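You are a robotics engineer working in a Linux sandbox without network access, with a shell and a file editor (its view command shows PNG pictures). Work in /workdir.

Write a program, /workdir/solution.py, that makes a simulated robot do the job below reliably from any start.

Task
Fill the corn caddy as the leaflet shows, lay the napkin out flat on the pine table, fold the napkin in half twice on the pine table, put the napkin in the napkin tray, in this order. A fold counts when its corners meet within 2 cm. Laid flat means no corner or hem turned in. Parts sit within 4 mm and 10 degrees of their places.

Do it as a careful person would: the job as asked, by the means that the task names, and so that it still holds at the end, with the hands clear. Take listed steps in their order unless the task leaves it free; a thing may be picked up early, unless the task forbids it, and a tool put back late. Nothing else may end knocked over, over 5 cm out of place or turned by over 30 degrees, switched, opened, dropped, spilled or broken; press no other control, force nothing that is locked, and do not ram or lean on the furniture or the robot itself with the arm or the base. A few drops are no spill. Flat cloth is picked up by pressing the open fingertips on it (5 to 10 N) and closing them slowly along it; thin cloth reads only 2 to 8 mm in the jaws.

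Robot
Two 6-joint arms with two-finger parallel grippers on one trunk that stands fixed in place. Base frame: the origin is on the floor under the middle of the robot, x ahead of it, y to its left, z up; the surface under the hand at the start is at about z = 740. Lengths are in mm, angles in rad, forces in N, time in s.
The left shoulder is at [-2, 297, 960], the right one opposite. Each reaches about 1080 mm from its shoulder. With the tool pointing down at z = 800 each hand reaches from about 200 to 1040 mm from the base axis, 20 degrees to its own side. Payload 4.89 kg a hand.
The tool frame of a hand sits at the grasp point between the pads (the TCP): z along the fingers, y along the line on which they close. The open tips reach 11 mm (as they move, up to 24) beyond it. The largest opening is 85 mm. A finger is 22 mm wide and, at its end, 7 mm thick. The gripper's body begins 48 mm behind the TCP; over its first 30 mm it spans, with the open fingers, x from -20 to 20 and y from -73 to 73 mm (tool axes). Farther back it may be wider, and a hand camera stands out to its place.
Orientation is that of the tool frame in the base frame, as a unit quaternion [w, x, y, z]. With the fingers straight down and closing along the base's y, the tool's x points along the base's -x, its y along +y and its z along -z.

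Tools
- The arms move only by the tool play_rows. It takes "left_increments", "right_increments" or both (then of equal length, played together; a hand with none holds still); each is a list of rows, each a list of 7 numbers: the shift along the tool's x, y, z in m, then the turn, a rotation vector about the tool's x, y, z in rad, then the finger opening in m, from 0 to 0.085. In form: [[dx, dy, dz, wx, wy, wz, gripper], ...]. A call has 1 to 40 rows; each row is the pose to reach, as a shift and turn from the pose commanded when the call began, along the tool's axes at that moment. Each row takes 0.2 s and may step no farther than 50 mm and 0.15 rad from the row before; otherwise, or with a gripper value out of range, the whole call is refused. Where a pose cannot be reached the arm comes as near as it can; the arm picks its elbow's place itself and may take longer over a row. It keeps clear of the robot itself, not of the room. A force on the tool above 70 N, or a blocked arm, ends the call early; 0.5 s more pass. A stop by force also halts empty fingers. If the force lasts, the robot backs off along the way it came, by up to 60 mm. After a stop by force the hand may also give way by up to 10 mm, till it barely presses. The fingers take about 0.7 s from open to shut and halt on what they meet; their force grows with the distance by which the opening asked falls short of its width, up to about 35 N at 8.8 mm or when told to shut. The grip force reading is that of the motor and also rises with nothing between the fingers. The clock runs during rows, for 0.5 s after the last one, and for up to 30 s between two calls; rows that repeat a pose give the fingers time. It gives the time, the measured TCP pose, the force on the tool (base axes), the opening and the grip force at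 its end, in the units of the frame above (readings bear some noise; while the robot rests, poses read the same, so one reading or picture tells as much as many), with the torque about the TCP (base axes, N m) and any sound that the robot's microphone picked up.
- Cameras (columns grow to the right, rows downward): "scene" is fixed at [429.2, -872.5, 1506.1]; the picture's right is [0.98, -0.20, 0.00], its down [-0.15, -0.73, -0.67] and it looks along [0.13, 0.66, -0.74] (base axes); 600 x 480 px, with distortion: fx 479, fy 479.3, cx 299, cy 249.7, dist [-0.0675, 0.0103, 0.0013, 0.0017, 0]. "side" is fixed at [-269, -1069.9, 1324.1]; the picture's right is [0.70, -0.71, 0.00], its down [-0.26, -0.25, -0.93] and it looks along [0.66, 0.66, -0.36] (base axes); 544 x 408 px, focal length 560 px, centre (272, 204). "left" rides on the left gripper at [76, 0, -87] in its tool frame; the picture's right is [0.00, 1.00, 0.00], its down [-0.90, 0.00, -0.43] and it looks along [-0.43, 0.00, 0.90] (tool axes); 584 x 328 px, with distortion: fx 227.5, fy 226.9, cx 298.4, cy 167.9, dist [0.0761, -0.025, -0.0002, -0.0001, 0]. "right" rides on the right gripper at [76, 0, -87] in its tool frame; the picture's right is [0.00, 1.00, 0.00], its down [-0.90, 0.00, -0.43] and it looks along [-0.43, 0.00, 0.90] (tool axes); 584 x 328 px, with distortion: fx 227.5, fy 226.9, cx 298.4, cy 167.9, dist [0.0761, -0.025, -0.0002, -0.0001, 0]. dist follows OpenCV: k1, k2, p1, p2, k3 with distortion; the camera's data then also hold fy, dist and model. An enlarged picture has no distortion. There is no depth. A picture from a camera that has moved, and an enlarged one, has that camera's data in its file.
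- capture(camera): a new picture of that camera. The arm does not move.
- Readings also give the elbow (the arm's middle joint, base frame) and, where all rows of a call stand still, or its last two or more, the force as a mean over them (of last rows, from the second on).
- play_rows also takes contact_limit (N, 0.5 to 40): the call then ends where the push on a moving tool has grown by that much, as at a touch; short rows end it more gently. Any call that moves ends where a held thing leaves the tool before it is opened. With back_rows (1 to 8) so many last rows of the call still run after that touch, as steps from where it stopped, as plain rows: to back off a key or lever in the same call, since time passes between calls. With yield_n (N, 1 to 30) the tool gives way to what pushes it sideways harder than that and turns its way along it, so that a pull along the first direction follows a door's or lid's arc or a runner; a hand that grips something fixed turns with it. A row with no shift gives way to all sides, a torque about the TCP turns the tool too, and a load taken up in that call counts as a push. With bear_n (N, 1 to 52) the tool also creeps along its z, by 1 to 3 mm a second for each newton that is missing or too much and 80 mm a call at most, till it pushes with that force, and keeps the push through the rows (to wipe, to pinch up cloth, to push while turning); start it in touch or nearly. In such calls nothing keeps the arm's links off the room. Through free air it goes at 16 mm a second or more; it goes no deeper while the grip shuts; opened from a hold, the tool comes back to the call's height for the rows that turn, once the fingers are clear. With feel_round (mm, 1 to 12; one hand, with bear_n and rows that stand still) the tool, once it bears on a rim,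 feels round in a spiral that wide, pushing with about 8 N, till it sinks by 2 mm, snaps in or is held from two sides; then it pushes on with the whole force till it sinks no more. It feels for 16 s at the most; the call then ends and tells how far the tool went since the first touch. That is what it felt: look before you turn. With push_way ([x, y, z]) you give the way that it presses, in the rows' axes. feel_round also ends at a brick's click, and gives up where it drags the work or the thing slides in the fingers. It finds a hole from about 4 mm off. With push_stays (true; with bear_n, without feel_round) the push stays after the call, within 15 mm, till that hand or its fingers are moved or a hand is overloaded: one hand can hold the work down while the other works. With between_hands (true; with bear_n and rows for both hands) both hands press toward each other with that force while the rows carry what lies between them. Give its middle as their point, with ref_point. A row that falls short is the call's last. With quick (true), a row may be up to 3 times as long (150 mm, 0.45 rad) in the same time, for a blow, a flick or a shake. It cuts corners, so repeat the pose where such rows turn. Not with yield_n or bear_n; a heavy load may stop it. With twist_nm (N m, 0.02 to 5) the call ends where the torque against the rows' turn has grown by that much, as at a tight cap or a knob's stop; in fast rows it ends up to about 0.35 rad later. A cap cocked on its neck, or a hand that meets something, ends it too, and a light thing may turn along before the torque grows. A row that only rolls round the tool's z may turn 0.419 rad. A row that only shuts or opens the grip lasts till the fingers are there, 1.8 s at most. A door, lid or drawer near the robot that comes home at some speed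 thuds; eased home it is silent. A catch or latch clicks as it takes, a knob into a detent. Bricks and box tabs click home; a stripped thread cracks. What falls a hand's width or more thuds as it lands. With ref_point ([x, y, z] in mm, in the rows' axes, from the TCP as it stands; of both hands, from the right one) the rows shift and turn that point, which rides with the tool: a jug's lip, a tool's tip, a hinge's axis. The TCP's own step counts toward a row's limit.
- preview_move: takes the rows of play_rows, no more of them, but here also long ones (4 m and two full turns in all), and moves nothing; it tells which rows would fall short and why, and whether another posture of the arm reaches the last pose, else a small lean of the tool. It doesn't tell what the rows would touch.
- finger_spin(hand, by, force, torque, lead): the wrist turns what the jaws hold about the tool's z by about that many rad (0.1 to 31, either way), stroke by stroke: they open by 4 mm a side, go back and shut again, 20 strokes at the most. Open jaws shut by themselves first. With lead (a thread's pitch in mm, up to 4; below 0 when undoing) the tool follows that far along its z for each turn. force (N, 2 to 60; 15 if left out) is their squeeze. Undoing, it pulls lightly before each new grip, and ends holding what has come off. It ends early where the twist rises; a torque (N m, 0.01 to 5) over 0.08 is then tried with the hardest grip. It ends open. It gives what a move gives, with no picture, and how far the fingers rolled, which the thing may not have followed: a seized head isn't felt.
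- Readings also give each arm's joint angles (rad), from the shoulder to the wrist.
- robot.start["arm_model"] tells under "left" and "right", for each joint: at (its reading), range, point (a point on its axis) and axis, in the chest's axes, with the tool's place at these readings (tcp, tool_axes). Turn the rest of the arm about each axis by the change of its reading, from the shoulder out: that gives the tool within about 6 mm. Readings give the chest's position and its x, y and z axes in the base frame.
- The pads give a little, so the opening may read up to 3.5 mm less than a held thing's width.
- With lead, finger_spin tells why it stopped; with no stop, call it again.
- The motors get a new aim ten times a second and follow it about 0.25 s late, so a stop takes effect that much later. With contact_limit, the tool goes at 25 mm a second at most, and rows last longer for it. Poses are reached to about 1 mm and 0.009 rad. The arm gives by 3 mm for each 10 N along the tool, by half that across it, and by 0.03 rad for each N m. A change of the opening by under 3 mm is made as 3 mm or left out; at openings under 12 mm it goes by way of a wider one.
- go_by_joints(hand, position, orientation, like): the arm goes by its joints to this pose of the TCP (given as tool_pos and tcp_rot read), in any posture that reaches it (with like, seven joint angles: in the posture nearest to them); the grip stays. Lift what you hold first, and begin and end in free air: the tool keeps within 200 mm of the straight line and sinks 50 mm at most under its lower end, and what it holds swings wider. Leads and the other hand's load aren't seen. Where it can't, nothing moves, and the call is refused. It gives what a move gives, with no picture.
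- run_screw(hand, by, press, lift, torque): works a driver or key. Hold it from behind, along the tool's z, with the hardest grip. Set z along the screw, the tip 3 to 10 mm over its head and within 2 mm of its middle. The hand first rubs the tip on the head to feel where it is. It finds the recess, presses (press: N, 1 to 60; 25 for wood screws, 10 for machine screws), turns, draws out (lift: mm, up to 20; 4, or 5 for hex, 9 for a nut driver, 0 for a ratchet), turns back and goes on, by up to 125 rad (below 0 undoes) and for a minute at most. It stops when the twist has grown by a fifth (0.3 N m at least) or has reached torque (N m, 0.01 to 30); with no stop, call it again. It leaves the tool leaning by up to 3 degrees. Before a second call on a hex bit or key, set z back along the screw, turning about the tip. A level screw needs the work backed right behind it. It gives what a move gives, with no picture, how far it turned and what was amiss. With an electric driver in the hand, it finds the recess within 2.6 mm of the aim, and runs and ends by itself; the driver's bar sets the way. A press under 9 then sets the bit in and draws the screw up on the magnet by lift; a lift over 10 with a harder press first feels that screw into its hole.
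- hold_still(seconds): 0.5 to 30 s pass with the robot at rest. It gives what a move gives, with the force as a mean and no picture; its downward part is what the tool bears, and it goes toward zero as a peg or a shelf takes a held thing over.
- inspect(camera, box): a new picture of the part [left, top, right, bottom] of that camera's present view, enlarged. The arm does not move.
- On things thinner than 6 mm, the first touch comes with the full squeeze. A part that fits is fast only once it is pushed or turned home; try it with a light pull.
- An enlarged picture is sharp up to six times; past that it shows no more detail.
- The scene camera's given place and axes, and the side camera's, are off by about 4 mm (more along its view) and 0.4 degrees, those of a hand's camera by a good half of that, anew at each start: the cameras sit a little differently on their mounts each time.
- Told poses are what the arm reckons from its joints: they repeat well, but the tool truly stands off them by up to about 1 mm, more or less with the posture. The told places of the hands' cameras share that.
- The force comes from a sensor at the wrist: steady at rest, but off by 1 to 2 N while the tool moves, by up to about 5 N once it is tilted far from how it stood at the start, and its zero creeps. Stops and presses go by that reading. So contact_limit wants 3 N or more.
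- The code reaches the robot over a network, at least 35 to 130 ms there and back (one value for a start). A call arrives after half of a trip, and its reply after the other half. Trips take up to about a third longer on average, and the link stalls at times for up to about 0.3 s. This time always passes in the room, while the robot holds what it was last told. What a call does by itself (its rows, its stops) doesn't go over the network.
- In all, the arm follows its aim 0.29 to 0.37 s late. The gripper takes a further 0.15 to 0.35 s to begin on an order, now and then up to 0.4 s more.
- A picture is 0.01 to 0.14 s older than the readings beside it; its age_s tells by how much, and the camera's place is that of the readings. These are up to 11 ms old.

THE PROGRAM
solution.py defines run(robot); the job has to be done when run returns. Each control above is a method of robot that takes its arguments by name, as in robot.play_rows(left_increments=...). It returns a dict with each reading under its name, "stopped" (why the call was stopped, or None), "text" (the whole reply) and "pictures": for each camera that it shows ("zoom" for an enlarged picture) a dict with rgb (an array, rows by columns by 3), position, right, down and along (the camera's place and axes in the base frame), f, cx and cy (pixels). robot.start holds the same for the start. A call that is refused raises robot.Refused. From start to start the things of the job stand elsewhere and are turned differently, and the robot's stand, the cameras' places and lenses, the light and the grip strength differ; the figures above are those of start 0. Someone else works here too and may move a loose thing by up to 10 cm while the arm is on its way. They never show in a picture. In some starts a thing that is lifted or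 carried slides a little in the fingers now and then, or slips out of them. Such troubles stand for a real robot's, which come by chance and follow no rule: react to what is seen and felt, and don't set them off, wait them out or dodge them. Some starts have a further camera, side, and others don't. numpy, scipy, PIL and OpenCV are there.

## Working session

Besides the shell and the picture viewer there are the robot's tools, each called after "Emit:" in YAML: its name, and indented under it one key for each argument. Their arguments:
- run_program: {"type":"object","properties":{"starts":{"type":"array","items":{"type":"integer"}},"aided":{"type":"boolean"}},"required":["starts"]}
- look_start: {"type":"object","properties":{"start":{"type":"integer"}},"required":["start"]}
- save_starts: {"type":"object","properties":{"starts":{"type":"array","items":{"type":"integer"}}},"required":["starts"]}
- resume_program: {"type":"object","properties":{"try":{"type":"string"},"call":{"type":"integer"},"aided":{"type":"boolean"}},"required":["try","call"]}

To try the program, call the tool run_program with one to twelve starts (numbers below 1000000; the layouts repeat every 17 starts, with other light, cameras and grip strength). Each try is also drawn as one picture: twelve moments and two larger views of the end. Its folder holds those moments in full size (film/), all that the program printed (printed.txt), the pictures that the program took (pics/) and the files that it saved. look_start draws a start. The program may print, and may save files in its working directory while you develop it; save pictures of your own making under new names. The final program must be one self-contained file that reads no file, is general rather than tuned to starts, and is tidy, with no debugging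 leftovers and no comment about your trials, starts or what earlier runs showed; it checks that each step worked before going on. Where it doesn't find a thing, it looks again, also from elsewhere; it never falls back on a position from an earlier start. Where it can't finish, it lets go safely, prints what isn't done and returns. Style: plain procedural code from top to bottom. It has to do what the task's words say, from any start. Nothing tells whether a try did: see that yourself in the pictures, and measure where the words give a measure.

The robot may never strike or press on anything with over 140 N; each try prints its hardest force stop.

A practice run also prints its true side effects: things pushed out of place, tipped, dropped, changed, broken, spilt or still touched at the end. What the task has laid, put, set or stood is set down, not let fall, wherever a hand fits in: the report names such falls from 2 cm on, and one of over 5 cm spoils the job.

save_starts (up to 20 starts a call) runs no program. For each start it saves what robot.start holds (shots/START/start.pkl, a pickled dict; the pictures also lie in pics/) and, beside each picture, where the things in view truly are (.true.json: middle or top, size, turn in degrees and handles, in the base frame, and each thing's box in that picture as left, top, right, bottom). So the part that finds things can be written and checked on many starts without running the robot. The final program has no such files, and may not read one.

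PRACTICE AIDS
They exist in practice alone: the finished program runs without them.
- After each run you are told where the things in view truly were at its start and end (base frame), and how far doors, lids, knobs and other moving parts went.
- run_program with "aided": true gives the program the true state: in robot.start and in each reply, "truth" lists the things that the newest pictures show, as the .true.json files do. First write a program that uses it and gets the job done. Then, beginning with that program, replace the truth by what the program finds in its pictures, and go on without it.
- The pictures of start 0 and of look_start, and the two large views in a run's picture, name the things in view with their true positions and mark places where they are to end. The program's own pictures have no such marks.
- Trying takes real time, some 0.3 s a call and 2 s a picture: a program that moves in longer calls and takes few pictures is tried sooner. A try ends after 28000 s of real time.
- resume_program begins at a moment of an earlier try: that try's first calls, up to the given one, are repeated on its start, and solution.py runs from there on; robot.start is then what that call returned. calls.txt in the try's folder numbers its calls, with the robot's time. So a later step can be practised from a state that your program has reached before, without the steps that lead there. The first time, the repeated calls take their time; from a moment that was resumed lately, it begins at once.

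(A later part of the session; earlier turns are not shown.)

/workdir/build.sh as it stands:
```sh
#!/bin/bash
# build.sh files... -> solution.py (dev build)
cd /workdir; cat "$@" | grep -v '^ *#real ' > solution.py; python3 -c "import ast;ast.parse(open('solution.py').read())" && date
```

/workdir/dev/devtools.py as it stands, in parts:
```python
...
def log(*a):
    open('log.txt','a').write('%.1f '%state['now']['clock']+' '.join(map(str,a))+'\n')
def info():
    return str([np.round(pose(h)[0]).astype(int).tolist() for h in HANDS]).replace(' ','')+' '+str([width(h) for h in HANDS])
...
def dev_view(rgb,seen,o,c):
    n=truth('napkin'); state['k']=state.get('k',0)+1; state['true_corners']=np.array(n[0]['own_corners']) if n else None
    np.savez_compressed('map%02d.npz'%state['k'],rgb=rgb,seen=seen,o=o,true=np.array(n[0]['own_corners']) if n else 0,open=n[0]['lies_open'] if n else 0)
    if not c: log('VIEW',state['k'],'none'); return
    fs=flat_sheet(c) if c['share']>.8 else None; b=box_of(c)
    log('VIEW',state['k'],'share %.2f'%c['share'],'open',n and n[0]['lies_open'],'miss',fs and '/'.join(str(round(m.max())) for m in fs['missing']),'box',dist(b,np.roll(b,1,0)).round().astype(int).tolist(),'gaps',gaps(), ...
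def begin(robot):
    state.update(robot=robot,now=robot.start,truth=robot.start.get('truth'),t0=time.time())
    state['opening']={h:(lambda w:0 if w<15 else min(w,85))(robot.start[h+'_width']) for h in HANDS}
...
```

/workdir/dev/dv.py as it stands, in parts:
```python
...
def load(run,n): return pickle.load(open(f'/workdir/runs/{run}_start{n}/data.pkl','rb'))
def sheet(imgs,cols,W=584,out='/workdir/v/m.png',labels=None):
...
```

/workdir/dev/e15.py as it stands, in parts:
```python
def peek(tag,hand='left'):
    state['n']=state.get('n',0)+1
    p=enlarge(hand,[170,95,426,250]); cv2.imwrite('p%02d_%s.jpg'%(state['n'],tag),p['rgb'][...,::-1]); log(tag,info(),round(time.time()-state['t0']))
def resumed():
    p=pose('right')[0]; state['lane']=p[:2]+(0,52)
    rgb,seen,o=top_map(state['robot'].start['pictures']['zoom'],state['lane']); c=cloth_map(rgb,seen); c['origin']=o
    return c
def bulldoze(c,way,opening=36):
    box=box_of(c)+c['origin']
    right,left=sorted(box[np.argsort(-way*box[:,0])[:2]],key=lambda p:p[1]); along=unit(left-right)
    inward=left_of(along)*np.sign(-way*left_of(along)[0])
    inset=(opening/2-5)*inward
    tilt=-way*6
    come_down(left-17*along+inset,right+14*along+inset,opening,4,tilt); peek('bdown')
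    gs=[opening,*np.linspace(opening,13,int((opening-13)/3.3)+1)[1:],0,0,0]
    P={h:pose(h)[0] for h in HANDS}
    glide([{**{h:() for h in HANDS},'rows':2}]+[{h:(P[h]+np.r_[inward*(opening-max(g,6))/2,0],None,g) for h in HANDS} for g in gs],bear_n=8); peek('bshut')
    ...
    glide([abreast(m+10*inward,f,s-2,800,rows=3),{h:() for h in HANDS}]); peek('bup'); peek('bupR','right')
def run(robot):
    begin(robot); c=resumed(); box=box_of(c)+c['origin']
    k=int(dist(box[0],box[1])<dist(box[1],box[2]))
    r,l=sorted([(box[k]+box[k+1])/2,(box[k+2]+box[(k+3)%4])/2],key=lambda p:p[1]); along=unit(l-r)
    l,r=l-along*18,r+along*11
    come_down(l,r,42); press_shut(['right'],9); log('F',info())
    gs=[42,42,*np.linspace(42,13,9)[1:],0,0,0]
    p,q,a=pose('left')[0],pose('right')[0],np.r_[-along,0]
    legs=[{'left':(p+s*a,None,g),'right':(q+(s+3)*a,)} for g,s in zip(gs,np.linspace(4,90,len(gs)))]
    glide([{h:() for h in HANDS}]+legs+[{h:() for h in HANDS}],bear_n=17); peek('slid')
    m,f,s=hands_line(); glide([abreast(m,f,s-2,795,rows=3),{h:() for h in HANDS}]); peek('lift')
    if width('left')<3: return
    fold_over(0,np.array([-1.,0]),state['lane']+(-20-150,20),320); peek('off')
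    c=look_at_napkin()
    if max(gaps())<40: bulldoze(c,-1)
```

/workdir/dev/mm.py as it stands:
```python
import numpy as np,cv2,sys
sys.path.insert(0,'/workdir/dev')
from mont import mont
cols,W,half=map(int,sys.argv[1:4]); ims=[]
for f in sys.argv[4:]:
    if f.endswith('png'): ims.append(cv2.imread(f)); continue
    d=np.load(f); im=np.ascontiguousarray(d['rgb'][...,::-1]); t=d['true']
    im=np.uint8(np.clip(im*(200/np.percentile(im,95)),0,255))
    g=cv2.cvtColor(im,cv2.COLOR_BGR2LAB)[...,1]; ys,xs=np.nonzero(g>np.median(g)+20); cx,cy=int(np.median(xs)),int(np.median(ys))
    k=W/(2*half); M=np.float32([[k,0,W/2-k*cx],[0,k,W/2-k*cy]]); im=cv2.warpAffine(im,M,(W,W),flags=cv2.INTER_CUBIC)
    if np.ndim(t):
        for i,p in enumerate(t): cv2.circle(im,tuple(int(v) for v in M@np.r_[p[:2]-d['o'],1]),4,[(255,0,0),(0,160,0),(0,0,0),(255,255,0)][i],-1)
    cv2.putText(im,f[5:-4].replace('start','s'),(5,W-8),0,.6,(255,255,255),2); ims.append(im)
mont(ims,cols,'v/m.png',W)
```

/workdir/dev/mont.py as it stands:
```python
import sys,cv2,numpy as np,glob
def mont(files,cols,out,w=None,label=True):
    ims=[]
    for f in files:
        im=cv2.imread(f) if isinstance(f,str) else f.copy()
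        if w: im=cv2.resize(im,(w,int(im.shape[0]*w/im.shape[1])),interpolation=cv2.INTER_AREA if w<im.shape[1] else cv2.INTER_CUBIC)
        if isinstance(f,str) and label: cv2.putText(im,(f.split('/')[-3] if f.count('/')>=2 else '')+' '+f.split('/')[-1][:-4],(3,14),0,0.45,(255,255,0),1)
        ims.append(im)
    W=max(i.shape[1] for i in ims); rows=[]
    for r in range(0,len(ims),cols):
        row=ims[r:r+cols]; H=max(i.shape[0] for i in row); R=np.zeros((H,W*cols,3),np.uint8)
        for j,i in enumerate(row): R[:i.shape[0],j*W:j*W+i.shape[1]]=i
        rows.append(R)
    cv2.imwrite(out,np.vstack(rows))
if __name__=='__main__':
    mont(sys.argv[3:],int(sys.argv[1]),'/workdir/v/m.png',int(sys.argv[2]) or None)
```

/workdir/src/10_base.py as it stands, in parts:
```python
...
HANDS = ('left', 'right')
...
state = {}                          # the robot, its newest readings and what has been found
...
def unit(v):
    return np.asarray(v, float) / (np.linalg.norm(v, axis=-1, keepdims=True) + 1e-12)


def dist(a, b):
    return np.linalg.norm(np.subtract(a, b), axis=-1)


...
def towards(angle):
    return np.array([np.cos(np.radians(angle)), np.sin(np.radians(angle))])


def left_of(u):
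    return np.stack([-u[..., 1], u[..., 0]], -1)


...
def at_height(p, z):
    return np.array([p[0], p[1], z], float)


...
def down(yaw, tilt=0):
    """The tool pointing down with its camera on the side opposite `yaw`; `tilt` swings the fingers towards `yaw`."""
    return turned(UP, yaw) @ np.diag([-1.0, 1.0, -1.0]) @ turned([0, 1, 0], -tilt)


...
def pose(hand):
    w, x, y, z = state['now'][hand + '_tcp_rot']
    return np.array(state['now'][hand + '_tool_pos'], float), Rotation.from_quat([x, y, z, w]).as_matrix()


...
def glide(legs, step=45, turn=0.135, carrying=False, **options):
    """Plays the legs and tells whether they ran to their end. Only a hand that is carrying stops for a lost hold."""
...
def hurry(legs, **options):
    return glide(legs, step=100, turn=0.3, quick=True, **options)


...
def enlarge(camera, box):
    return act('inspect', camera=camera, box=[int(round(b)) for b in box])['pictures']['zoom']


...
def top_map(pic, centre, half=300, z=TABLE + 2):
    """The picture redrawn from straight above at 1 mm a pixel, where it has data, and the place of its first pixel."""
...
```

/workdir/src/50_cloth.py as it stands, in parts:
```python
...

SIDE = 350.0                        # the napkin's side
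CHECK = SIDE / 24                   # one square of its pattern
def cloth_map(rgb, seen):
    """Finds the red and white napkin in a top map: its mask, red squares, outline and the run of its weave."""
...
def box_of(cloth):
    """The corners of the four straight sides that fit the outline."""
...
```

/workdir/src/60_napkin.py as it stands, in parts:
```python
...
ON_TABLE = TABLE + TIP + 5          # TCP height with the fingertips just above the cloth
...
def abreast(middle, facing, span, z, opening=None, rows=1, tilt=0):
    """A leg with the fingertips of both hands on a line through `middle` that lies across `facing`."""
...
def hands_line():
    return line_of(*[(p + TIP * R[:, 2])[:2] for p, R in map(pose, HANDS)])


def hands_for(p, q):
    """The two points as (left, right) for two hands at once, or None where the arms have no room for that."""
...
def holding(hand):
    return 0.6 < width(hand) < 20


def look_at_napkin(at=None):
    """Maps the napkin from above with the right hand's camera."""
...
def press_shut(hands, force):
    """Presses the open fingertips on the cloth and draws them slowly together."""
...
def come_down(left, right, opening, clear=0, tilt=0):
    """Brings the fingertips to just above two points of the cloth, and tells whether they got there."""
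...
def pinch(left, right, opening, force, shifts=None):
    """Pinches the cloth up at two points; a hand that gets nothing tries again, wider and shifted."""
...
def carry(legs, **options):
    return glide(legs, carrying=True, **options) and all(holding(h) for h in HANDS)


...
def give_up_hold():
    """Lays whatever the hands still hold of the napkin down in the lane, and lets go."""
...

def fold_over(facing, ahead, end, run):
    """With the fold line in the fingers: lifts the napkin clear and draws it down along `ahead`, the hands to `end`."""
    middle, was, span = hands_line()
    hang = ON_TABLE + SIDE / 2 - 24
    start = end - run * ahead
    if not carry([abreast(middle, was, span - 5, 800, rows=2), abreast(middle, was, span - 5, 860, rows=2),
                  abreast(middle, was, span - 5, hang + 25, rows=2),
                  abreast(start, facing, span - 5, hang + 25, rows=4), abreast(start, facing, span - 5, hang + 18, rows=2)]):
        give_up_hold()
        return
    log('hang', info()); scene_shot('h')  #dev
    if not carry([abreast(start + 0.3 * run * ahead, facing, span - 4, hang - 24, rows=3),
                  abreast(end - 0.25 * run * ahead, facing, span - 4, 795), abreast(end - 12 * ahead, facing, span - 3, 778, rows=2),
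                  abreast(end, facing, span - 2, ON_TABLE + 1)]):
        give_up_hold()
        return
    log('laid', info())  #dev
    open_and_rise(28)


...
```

View /workdir/v/m.png

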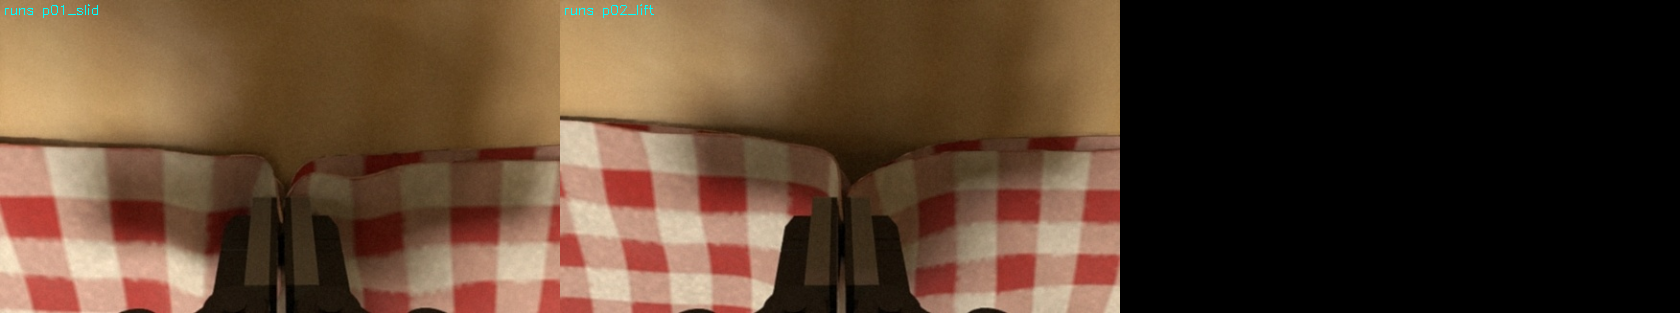

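```bash
cd /workdir && sed -i "/if width('left')<3: return/d" dev/e15.py && sed -i "s/log('hang', info()); scene_shot('h')  #dev/peek('hang')  #dev/; s/    log('laid', info())  #dev/    peek('laid')  #dev/" src/60_napkin.py && ./build.sh src/10_base.py src/50_cloth.py src/60_napkin.py dev/devtools.py dev/e15.py
```

```text
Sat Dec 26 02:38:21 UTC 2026
```

Emit:
resume_program:
  try: "026_start8"
  call: 38
  aided: true

```text
start 8: the program ran to its end; ended at 114 s after 14 calls; force stops 0; side effects: none; picture: runs/029_start8/film.png
truly, at the start (base frame, mm): corn caddy middle [472.0, -400.0, 756.0], turned -92.0 degrees; salt shaker middle [608.0, -372.0, 784.0], turned -64.0 degrees; chili shaker middle [602.0, -594.0, 757.0], turned -179.0 degrees; lavender shaker middle [754.0, -399.0, 772.0], turned 116.0 degrees; butter cup middle [607.0, -456.0, 772.0], turned -90.0 degrees; butter cup lid middle [719.0, -579.0, 752.0], turned 63.0 degrees; corn holder middle [667.0, -368.0, 761.0], turned 153.0 degrees; corn holder middle [744.0, -470.0, 749.0], turned 127.0 degrees; napkin middle [567.0, -50.0, 760.0], its own corners [[557.0, -134.0, 741.0], [492.0, -54.0, 741.0], [646.0, 49.0, 742.0], [585.0, -38.0, 793.0]], 23% lying open; pine table top [748.0, -290.0, 740.0], turned 90.0 degrees; napkin tray top [535.0, 238.0, 746.0], turned -67.0 degrees; seasoning board middle [643.0, -420.0, 758.0], turned -90.0 degrees; napkin tray middle [535.0, 238.0, 755.0], turned -67.0 degrees
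truly, at the end (base frame, mm): corn caddy middle [472.0, -400.0, 756.0], turned -92.0 degrees; salt shaker middle [608.0, -372.0, 784.0], turned -64.0 degrees; chili shaker middle [602.0, -594.0, 757.0], turned -179.0 degrees; lavender shaker middle [754.0, -399.0, 772.0], turned 116.0 degrees; butter cup middle [607.0, -456.0, 772.0], turned -90.0 degrees; butter cup lid middle [719.0, -579.0, 752.0], turned 63.0 degrees; corn holder middle [667.0, -368.0, 761.0], turned 153.0 degrees; corn holder middle [744.0, -470.0, 749.0], turned 127.0 degrees; napkin middle [501.0, -115.0, 751.0], its own corners [[620.0, -71.0, 741.0], [556.0, -149.0, 740.0], [562.0, 0.0, 741.0], [573.0, -15.0, 741.0]], 29% lying open; pine table top [748.0, -290.0, 740.0], turned 90.0 degrees; napkin tray top [535.0, 238.0, 746.0], turned -67.0 degrees; napkin tray middle [535.0, 238.0, 755.0], turned -67.0 degrees
```

```bash
cd /workdir; cat runs/029_start8/log.txt; python3 dev/mont.py 3 560 runs/029_start8/p0*.jpg
```

```text
92.7 F [[565,-15,768],[566,-157,765]] [42.5, 1.7]
96.4 slid [[566,-105,765],[564,-248,765]] [2.0, 1.7] 81
98.1 lift [[565,-106,786],[564,-249,788]] [2.0, 1.7] 101
101.5 hang [[732,-19,938],[733,-156,938]] [2.0, 1.7] 138
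104.4 laid [[413,-19,771],[413,-160,770]] [2.0, 1.7] 171
111.8 off [[413,-18,865],[413,-160,864]] [28.6, 27.5] 222
113.8 VIEW 1 share 0.29 open 0.29 miss None box [169, 179, 205, 235] gaps [101, 19, 149, 73, 92, 135] z [1, 0, 1, 1] real 228
```

View /workdir/v/m.png

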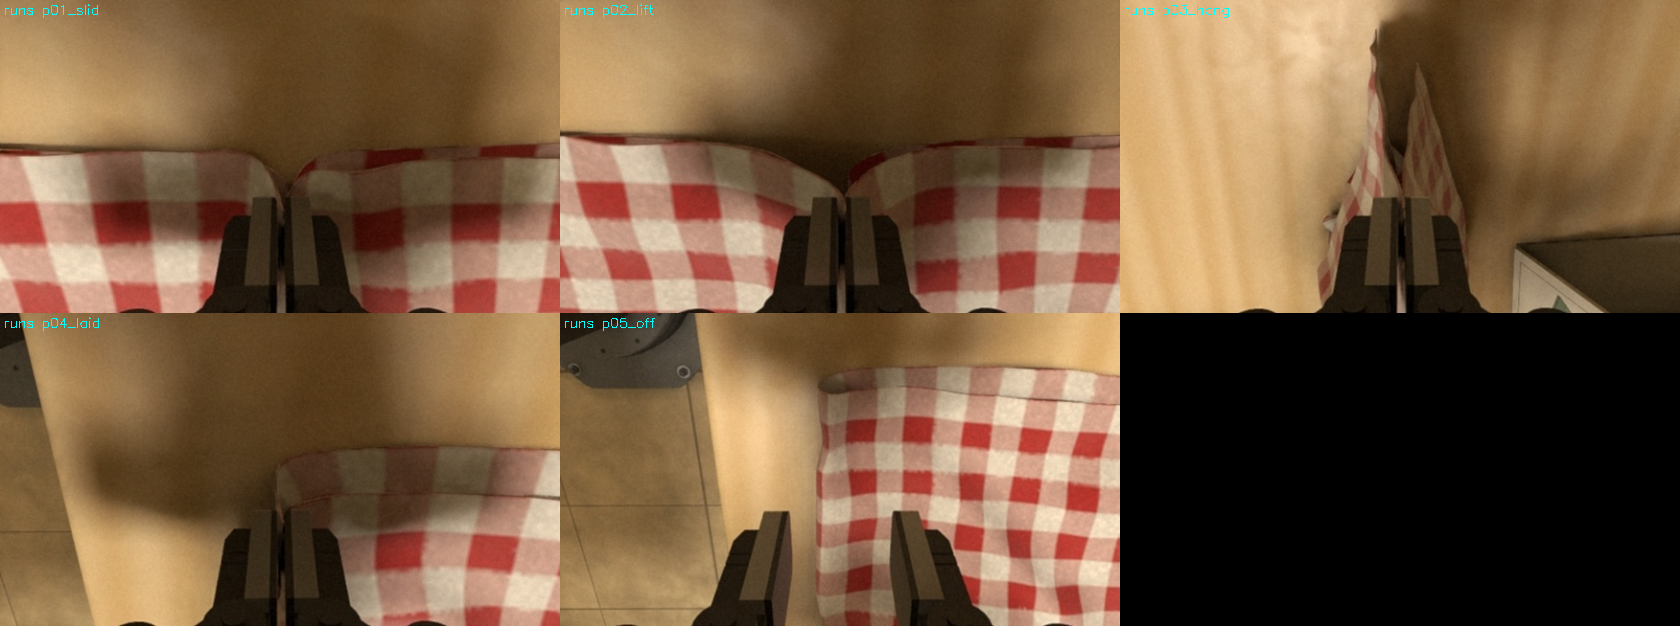

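```bash
cd /workdir && python3 - <<'EOF'
s=open('dev/e15.py').read()
s=s.replace("come_down(l,r,42); press_shut(['right'],9)","come_down(l,r,62); press_shut(['right'],9)").replace("gs=[42,42,*np.linspace(42,13,9)[1:],0,0,0]","gs=[62,62,*np.linspace(62,13,13)[1:],0,0,0]").replace("bear_n=17","bear_n=12").replace("np.linspace(4,90,len(gs))","np.linspace(4,100,len(gs))")
open('dev/e15.py','w').write(s)
EOF
./build.sh src/10_base.py src/50_cloth.py src/60_napkin.py dev/devtools.py dev/e15.py
```

```text
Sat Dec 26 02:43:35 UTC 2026
```

Emit:
resume_program:
  try: "026_start8"
  call: 38
  aided: true

```text
start 8: the program ran to its end; ended at 126 s after 21 calls; force stops 0; side effects: supper napkin is still touched; picture: runs/030_start8/film.png
truly, at the start (base frame, mm): corn caddy middle [472.0, -400.0, 756.0], turned -92.0 degrees; salt shaker middle [608.0, -372.0, 784.0], turned -64.0 degrees; chili shaker middle [602.0, -594.0, 757.0], turned -179.0 degrees; lavender shaker middle [754.0, -399.0, 772.0], turned 116.0 degrees; butter cup middle [607.0, -456.0, 772.0], turned -90.0 degrees; butter cup lid middle [719.0, -579.0, 752.0], turned 63.0 degrees; corn holder middle [667.0, -368.0, 761.0], turned 153.0 degrees; corn holder middle [744.0, -470.0, 749.0], turned 127.0 degrees; napkin middle [567.0, -50.0, 760.0], its own corners [[557.0, -134.0, 741.0], [492.0, -54.0, 741.0], [646.0, 49.0, 742.0], [585.0, -38.0, 793.0]], 23% lying open; pine table top [748.0, -290.0, 740.0], turned 90.0 degrees; napkin tray top [535.0, 238.0, 746.0], turned -67.0 degrees; seasoning board middle [643.0, -420.0, 758.0], turned -90.0 degrees; napkin tray middle [535.0, 238.0, 755.0], turned -67.0 degrees
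truly, at the end (base frame, mm): corn caddy middle [472.0, -400.0, 756.0], turned -92.0 degrees; salt shaker middle [608.0, -372.0, 784.0], turned -64.0 degrees; chili shaker middle [602.0, -594.0, 757.0], turned -179.0 degrees; lavender shaker middle [754.0, -399.0, 772.0], turned 116.0 degrees; butter cup middle [607.0, -456.0, 772.0], turned -90.0 degrees; butter cup lid middle [719.0, -579.0, 752.0], turned 63.0 degrees; corn holder middle [667.0, -368.0, 761.0], turned 153.0 degrees; corn holder middle [744.0, -470.0, 749.0], turned 127.0 degrees; napkin middle [481.0, -76.0, 751.0], its own corners [[580.0, 8.0, 741.0], [554.0, 2.0, 741.0], [541.0, 7.0, 741.0], [555.0, 11.0, 744.0]], 23% lying open; pine table top [748.0, -290.0, 740.0], turned 90.0 degrees; napkin tray top [535.0, 238.0, 746.0], turned -67.0 degrees; napkin tray middle [535.0, 238.0, 755.0], turned -67.0 degrees; seasoning board middle [643.0, -420.0, 758.0], turned -90.0 degrees
```

```bash
cd /workdir; cat runs/030_start8/log.txt; python3 dev/mont.py 3 560 runs/030_start8/p0*.jpg
```

```text
100.2 F [[565,-15,769],[565,-157,765]] [62.6, 4.4]
104.7 slid [[566,-116,766],[565,-259,765]] [11.2, 4.1] 150
106.4 lift [[565,-116,790],[564,-260,790]] [3.1, 3.7] 167
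109.8 hang [[733,-20,938],[734,-157,938]] [3.1, 3.7] 207
112.8 laid [[414,-18,769],[413,-160,771]] [3.1, 4.1] 249
115.8 off [[414,-18,864],[413,-161,864]] [28.6, 28.6] 276
117.6 VIEW 1 share 0.27 open 0.26 miss None box [201, 166, 180, 174] gaps [28, 18, 13, 21, 39, 10] z [1, 1, 1, 3] real 280
120.1 bdown [[385,-16,772],[399,-151,773]] [36.4, 35.7] 289
123.9 bshut [[403,-15,769],[416,-148,766]] [3.7, 8.5] 334
125.5 bup [[415,-14,795],[429,-147,797]] [2.4, 6.8] 358
125.5 bupR [[415,-14,795],[429,-147,797]] [2.4, 6.8] 361
```

View /workdir/v/m.png

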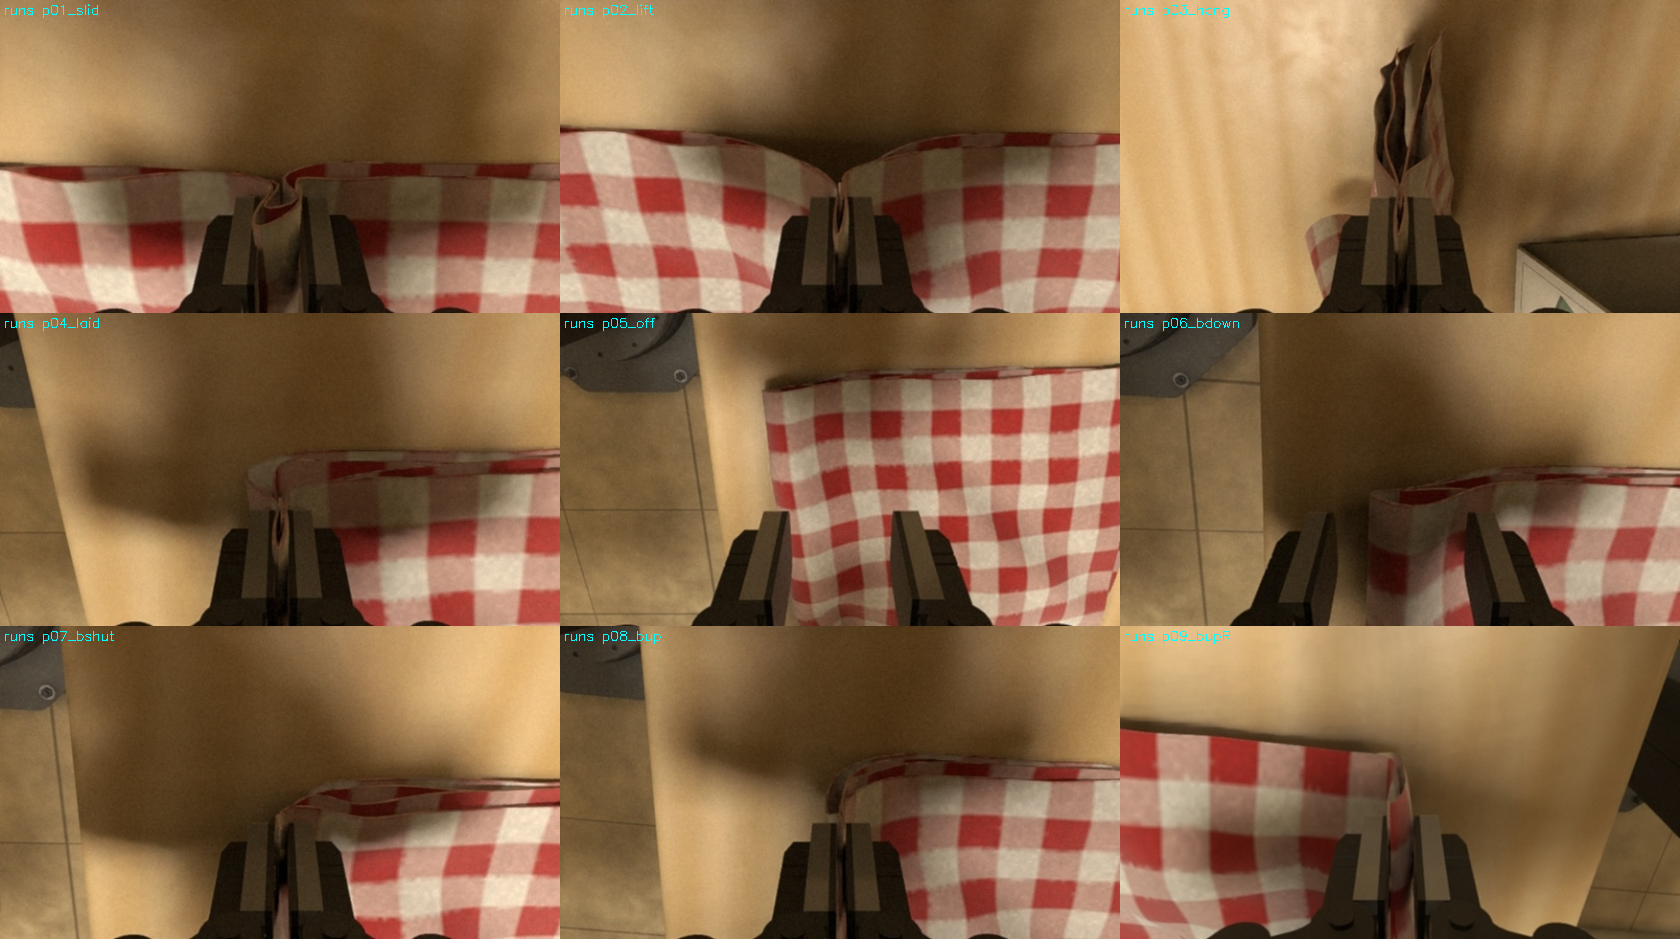

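```bash
cd /workdir; ls runs/026_start8/ runs/026_start14 | tr '\n' ' '; python3 - <<'EOF'
import sys; sys.path.insert(0,'/workdir/dev')
import numpy as np,cv2,glob
from mont import mont
ims=[]
for s,k in ((8,4),(14,4),(10,5)):
    d=np.load(f'/workdir/runs/026_start{s}/map{k:02d}.npz'); im=np.ascontiguousarray(d['rgb'][...,::-1]); ims.append(cv2.resize(im[80:520,80:520],(560,560)))
for s,k in ((8,4),(14,4),(10,5)):
    ims.append(cv2.imread(f'/workdir/runs/026_start{s}/c{k:02d}_h.jpg'))
mont(ims,3,'/workdir/v/m.png',520)
EOF
```

```text
runs/026_start14: c04_h.jpg c05_h.jpg c06_t.jpg calls.txt corners04.pkl film film.png log.txt map01.npz map02.npz map03.npz map04.npz map05.npz map06.npz map07.npz pics printed.txt s06_t.jpg solution.py  runs/026_start8/: c04_h.jpg c05_h.jpg calls.txt corners04.pkl film film.png log.txt map01.npz map02.npz map03.npz map04.npz map05.npz map06.npz pics printed.txt solution.py 
```

View /workdir/v/m.png

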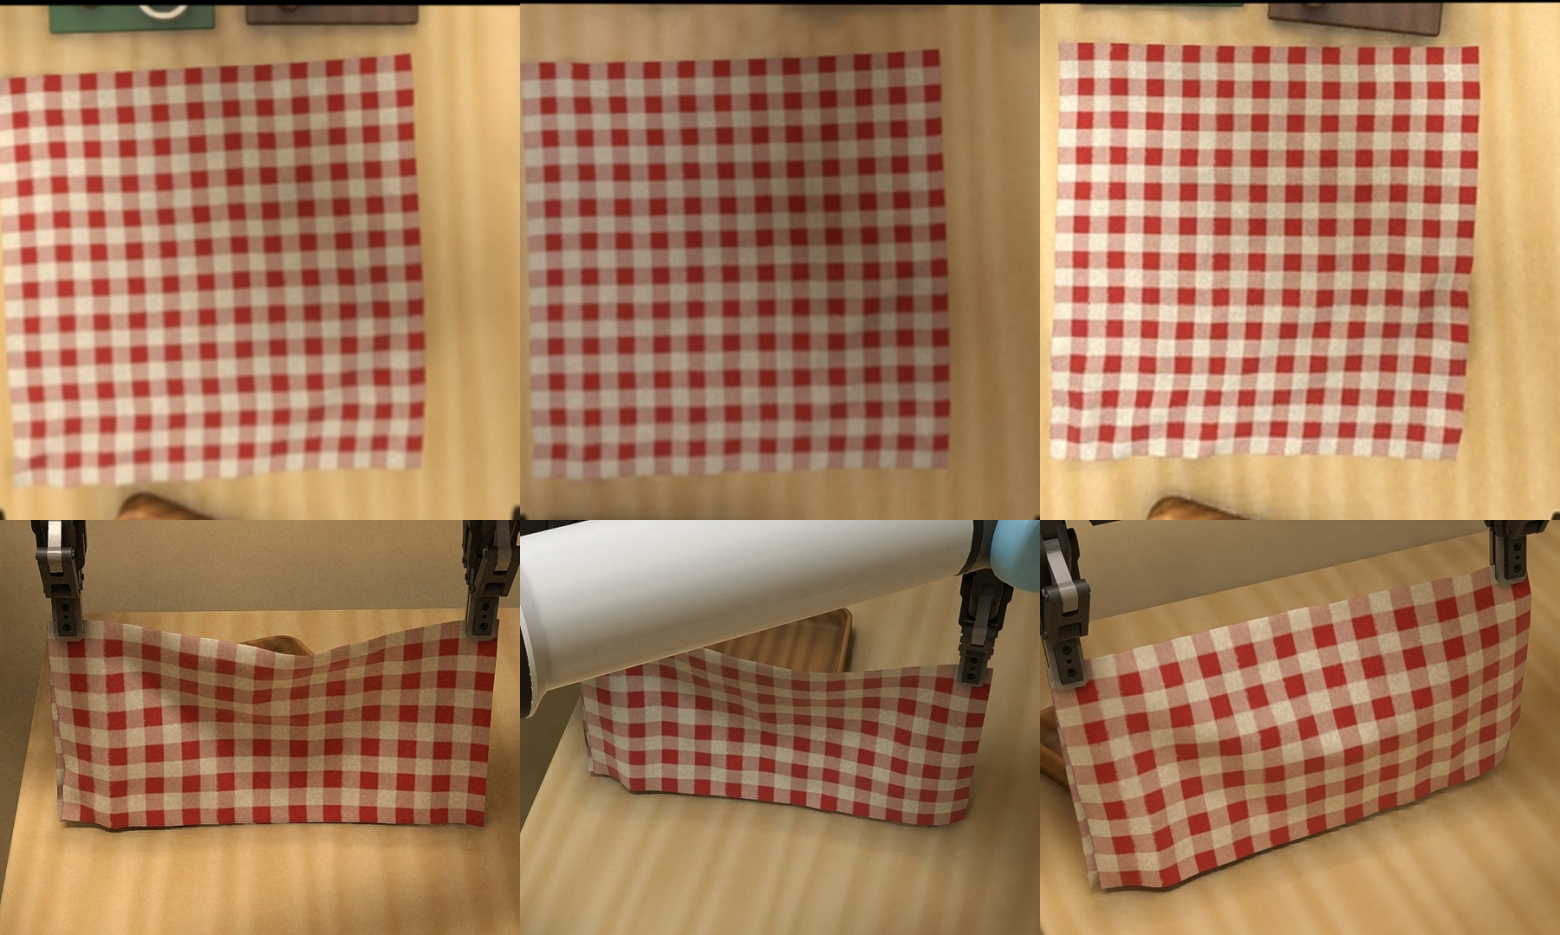

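```bash
cd /workdir && python3 - <<'EOF'
import numpy as np,glob
for f in sorted(glob.glob('runs/02[56]_start*/map*.npz')):
    d=np.load(f)
    if d['true'].ndim and d['open']>0.93:
        t=d['true']; L=[np.linalg.norm(t[i]-t[(i+1)%4]) for i in range(4)]; m=[(t[i]+t[(i+1)%4])/2-t.mean(0) for i in range(4)]
        name=['near','far','right','left']; key=[(0 if v[0]<0 else 1) if abs(v[0])>abs(v[1]) else (2 if v[1]<0 else 3) for v in m]
        print(f[5:-4].replace('_start',' s').replace('/map',' '),float(d['open']),[int(round(L[key.index(k)])) if k in key else 0 for k in range(4)],(t[:,2]-740).astype(int).tolist(),end=' | ')
EOF
grep -h "pinch 42 12" -A2 runs/026_start*/log.txt | grep -v "^--" | cut -c1-70 | head -24
```

```text
025 s0 05 0.98 [350, 342, 349, 333] [1, 4, 1, 1] | 025 s14 04 0.97 [336, 353, 344, 355] [1, 3, 1, 1] | 026 s10 05 0.98 [351, 352, 356, 344] [1, 3, 1, 1] | 026 s13 05 0.96 [355, 330, 341, 348] [1, 6, 3, 1] | 026 s14 04 0.99 [352, 357, 355, 353] [1, 5, 1, 1] | 026 s2 05 0.99 [342, 349, 341, 351] [1, 11, 12, 1] | 026 s3 05 0.94 [350, 349, 326, 343] [1, 3, 1, 1] | 026 s7 06 0.96 [349, 311, 337, 326] [1, 1, 1, 1] | 026 s7 08 0.98 [348, 352, 350, 350] [5, 2, 6, 1] | 026 s8 04 0.98 [349, 355, 356, 346] [1, 10, 1, 1] | 87.4 pinch 42 12 [[289,-115,765],[616,-108,765]] [4.3, 3.7]
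90.8 hang [[306,90,934],[628,90,934]] [1.9, 1.9]
93.6 laid [[304,-155,770],[631,-156,771]] [1.9, 1.9]
96.0 pinch 42 12 [[351,-76,766],[667,-69,765]] [2.1, 2.1]
99.3 hang [[313,121,934],[623,122,931]] [2.1, 2.1]
102.1 laid [[310,-124,770],[626,-124,772]] [2.1, 2.1]
73.6 pinch 42 12 [[283,31,766],[610,21,765]] [2.0, 3.6]
76.9 hang [[307,217,934],[629,217,933]] [2.0, 2.0]
79.8 laid [[307,-28,770],[633,-30,770]] [2.0, 2.0]
105.6 pinch 42 12 [[449,-93,765],[770,-100,765]] [3.6, 2.0]
109.0 hang [[409,96,934],[726,97,932]] [2.0, 2.0]
112.8 laid [[408,-147,770],[728,-149,771]] [2.0, 2.0]
102.2 pinch 42 12 [[451,-77,765],[763,-76,765]] [3.6, 4.9]
105.5 hang [[413,122,933],[722,121,930]] [2.0, 2.0]
108.2 laid [[414,-124,769],[722,-123,770]] [2.0, 2.0]
147.9 pinch 42 12 [[425,-46,766],[747,-46,765]] [2.0, 2.0]
151.0 hang [[459,143,940],[773,123,938]] [2.0, 2.0]
154.0 laid [[457,-103,770],[779,-103,770]] [2.0, 2.0]
74.8 pinch 42 12 [[382,-90,765],[706,-104,765]] [3.1, 4.4]
78.1 hang [[408,89,934],[726,88,930]] [2.0, 2.0]
80.9 laid [[407,-159,772],[729,-157,770]] [2.0, 2.0]
```

```bash
cd /workdir && python3 - <<'EOF'
s=open('src/50_cloth.py').read().replace("SIDE = 350.0 ","SIDE = 355.0 "); open('src/50_cloth.py','w').write(s)
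s=open('src/60_napkin.py').read()
a=s.index("def fold_over(")
s=s[:a]+'''def let_slide_out(ahead, tilt, opening=22):
    """Opens the leaning hands off the finger that lies under the fold, and draws that finger out forwards."""
    lean = np.radians(abs(tilt))
    back = np.r_[-np.cos(lean) * ahead, np.sin(lean)] * opening / 2
    places = {h: pose(h)[0] + back for h in HANDS}
    glide([{**{h: (places[h], None, opening) for h in HANDS}, 'rows': 3}, {h: () for h in HANDS},
           {**{h: (places[h] + np.r_[ahead * 0.6 * abs(tilt), 4],) for h in HANDS}, 'rows': 3},
           {h: (places[h] + np.r_[ahead * 0.6 * abs(tilt), 95],) for h in HANDS}])


def fold_over(facing, ahead, end, run, taut, bite):
    """With the fold line `bite` deep in the fingers: lifts the napkin clear and draws it down along `ahead` to `end`."""
    middle, was, span = hands_line()
    hang = ON_TABLE + SIDE / 2 - bite
    start, tilt = end - run * ahead, -45 * np.sign(ahead @ towards(facing))
    if not carry([abreast(middle, was, span - 1, 800, rows=2), abreast(middle, was, span - 1, 860, rows=2),
                  abreast(middle, was, taut, hang + 18, rows=2),
                  abreast(start, facing, taut, hang + 18, rows=4), abreast(start, facing, taut, hang + 10, rows=2)]):
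        return give_up_hold()
    peek('hang')  #dev
    if not carry([abreast(start + 0.3 * run * ahead, facing, taut, hang - 32, rows=3, tilt=0.4 * tilt),
                  abreast(end - 0.3 * run * ahead, facing, taut, 795, tilt=0.85 * tilt),
                  abreast(end - 30 * ahead, facing, taut, 778, rows=2, tilt=tilt),
                  abreast(end, facing, taut, ON_TABLE + 5, rows=2, tilt=tilt)]):
        return give_up_hold()
    peek('laid')  #dev
    let_slide_out(ahead, tilt)


def first_fold(cloth, sheet):
    """Folds the flat napkin over the midline that runs away from the robot."""
    points = hands_for(*max(sheet['midlines'], key=lambda line: abs(line[0, 0] - line[1, 0])) + cloth['origin'])
    if not points:
        return False
    along = unit(points[0] - points[1])
    if pinch(*points, 42, 12, (-4 * along, 4 * along)):
        span = hands_line()[2]
        fold_over(90 * np.sign(hands_line()[1]), towards(-90), state['lane'] + (-15, -55), 250, span + SIDE - 31 - dist(*points), 17)
    else:
        give_up_hold()
    return True


def closing(opening):
    """The openings, row by row, by which the fingers shut slowly."""
    return [*np.linspace(opening, 13, int((opening - 13) / 3.3) + 1), 0, 0, 0]


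def second_fold(cloth, way):
    """Folds the halved napkin over its short midline, and draws it down along `way`.

    The right hand pinches at the folded edge. The left one shuts on the open edge while the right one
    drags the napkin along, so that the table doesn't hold the lower layer back.
    """
    box = box_of(cloth) + cloth['origin']
    k = int(dist(box[0], box[1]) < dist(box[1], box[2]))
    right, left = sorted([(box[k] + box[k + 1]) / 2, (box[k + 2] + box[(k + 3) % 4]) / 2], key=lambda p: p[1])
    along = unit(right - left)
    opening = state['bite']
    if not come_down(left + 18 * along, right - 11 * along, opening):
        return give_up_hold()
    press_shut(['right'], 10)
    log('F', info())  #dev
    p, q, gaps = pose('left')[0], pose('right')[0], [opening] + closing(opening)
    slides = np.cumsum([4] + [5] * (len(gaps) - 4) + [9] * 3)
    legs = [{'left': (p + np.r_[slide * along, 0], None, gap), 'right': (q + np.r_[(slide + 3) * along, 0],)}
            for gap, slide in zip(gaps, slides)]
    glide([{h: () for h in HANDS}] + legs + [{h: () for h in HANDS}], bear_n=state['press'])
    peek('slid')  #dev
    if not all(holding(h) for h in HANDS):
        return give_up_hold()
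    fold_over(0, np.array([way, 0.0]), state['lane'] + (-20 + 150 * way, 20), 320, hands_line()[2] - 1, 27)


def into_tray(cloth, way):
    """Takes the folded napkin by its last fold and draws it over the tray's rim, which keeps its free edges straight.

    One finger of each hand holds the napkin down while the other, on the table, shoves the fold up against it.
    """
    box = box_of(cloth) + cloth['origin']
    right, left = sorted(box[np.argsort(-way * box[:, 0])[:2]], key=lambda p: p[1])
    along = unit(left - right)
    inward = left_of(along) * np.sign(-way * left_of(along)[0])
    if not come_down(left - 18 * along + 12 * inward, right + 14 * along + 12 * inward, 36, 4, -6 * way):
        return give_up_hold()
    peek('bdown')  #dev
    glide([{h: (pose(h)[0] + np.r_[inward * (36 - max(gap, 6)) / 2, 0], None, gap) for h in HANDS}
           for gap in [36] + closing(36)], bear_n=8)
    peek('bshut'); peek('bshutR', 'right')  #dev
    middle, was, span = hands_line()
    centre, facing = state['tray']
    ahead = way * towards(facing)

    def over_tray(forward, z, lean, rows):
        return abreast(centre + forward * ahead, facing, span - 2, z, None, rows, -way * lean)
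    held = carry([abreast(middle + 10 * inward, was, span - 2, 800, rows=2), abreast(middle + 70 * inward, was, span - 2, 975),
                  over_tray(-160, 975, 30, 1), over_tray(-160, 926, 30, 3)])
    peek('thang')  #dev
    if not (held and carry([over_tray(-105, 918, 30, 2), over_tray(-50, 880, 30, 2), over_tray(0, 830, 25, 2),
                            over_tray(45, 795, 20, 2), over_tray(66, ON_TABLE + 11, 15, 2)])):
        return give_up_hold()
    peek('in')  #dev
    let_slide_out(ahead, 15, 30)
'''
open('src/60_napkin.py','w').write(s)
s=open('dev/devtools.py').read()
s+='''def peek(tag,hand='left'):
    state['n']=state.get('n',0)+1
    p=enlarge(hand,[170,95,426,250]); cv2.imwrite('p%02d_%s.jpg'%(state['n'],tag),p['rgb'][...,::-1]); log(tag,info(),round(time.time()-state['t0']))
def resumed():
    p=pose('right')[0]; state['lane']=p[:2]+(0,52)
    rgb,seen,o=top_map(state['robot'].start['pictures']['zoom'],state['lane']); c=cloth_map(rgb,seen); c['origin']=o
    return c
def tray_view():
    t=state['tray'][0]
    hurry([{'right':(at_height(state['lane']+(0,-200),1000),down(90),85),'left':([t[0],t[1]+52,1050],down(-90),85)},{'left':()}])
    rgb,seen,o=top_map(enlarge('left',[105,0,490,216]),t,z=748.); dev_view(rgb,seen,o,cloth_map(rgb,seen))
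def counter(tag):
    for k in range(1000):
        try: os.mkdir('/tmp/%s_%d'%(tag,k)); return k
        except FileExistsError: pass
'''
open('dev/devtools.py','w').write(s)
open('dev/e15.py','w').write('''def run(robot):
    begin(robot); c=resumed(); state.update(bite=53,press=12,tray=(np.array([535.,238]),23.),edge=349)
    second_fold(c,-1); c=look_at_napkin()
    if max(gaps())<45: into_tray(c,-1); tray_view()
''')
EOF
./build.sh src/10_base.py src/50_cloth.py src/60_napkin.py dev/devtools.py dev/e15.py
```

```text
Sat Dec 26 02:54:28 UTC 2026
```

Emit:
resume_program:
  try: "026_start8"
  call: 38
  aided: true

```text
start 8: the program ran to its end; ended at 132 s after 23 calls; force stops 0; side effects: none; picture: runs/031_start8/film.png
truly, at the start (base frame, mm): corn caddy middle [472.0, -400.0, 756.0], turned -92.0 degrees; salt shaker middle [608.0, -372.0, 784.0], turned -64.0 degrees; chili shaker middle [602.0, -594.0, 757.0], turned -179.0 degrees; lavender shaker middle [754.0, -399.0, 772.0], turned 116.0 degrees; butter cup middle [607.0, -456.0, 772.0], turned -90.0 degrees; butter cup lid middle [719.0, -579.0, 752.0], turned 63.0 degrees; corn holder middle [667.0, -368.0, 761.0], turned 153.0 degrees; corn holder middle [744.0, -470.0, 749.0], turned 127.0 degrees; napkin middle [567.0, -50.0, 760.0], its own corners [[557.0, -134.0, 741.0], [492.0, -54.0, 741.0], [646.0, 49.0, 742.0], [585.0, -38.0, 793.0]], 23% lying open; pine table top [748.0, -290.0, 740.0], turned 90.0 degrees; napkin tray top [535.0, 238.0, 746.0], turned -67.0 degrees; seasoning board middle [643.0, -420.0, 758.0], turned -90.0 degrees; napkin tray middle [535.0, 238.0, 755.0], turned -67.0 degrees
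truly, at the end (base frame, mm): corn caddy middle [472.0, -400.0, 756.0], turned -92.0 degrees; salt shaker middle [608.0, -372.0, 784.0], turned -64.0 degrees; chili shaker middle [602.0, -594.0, 757.0], turned -179.0 degrees; lavender shaker middle [754.0, -399.0, 772.0], turned 116.0 degrees; butter cup middle [607.0, -456.0, 772.0], turned -90.0 degrees; butter cup lid middle [719.0, -579.0, 752.0], turned 63.0 degrees; corn holder middle [667.0, -368.0, 761.0], turned 153.0 degrees; corn holder middle [744.0, -470.0, 749.0], turned 127.0 degrees; napkin middle [538.0, 243.0, 749.0], its own corners [[591.0, 362.0, 748.0], [600.0, 340.0, 747.0], [582.0, 347.0, 747.0], [564.0, 357.0, 747.0]], 27% lying open; pine table top [748.0, -290.0, 740.0], turned 90.0 degrees; napkin tray top [535.0, 238.0, 746.0], turned -67.0 degrees; seasoning board middle [643.0, -420.0, 758.0], turned -90.0 degrees; napkin tray middle [535.0, 238.0, 755.0], turned -67.0 degrees; caddy leaflet middle [931.0, -363.0, 873.0], turned -86.0 degrees
```

```bash
cd /workdir; cat runs/031_start8/log.txt; python3 dev/mm.py 2 420 140 runs/031_start8/map*.npz; cp v/m.png v/a.png; python3 dev/mont.py 3 500 runs/031_start8/p0*.jpg v/a.png
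```

```text
97.6 F [[565,-16,769],[565,-157,765]] [53.0, 4.1]
102.1 slid [[565,-111,765],[565,-254,765]] [2.7, 2.4] 115
105.5 hang [[734,-17,922],[733,-161,924]] [2.7, 2.4] 143
108.6 laid [[396,-18,767],[396,-161,767]] [2.7, 2.4] 172
113.5 VIEW 1 share 0.26 open 0.27 miss None box [195, 176, 177, 182] gaps [20, 5, 23, 21, 22, 27] z [1, 1, 1, 2] real 193
115.9 bdown [[395,-19,772],[407,-162,773]] [35.7, 35.7] 199
119.0 bshut [[411,-18,769],[423,-160,765]] [6.5, 3.7] 233
119.0 bshutR [[411,-18,769],[423,-160,765]] [6.5, 3.7] 235
123.9 thang [[645,360,919],[698,232,920]] [2.7, 2.0] 296
126.9 in [[441,274,780],[496,146,778]] [2.7, 2.0] 338
131.6 VIEW 2 share 0.28 open 0.27 miss None box [193, 176, 183, 200] gaps [24, 21, 19, 27, 18, 40] z [8, 7, 7, 7] real 366
```

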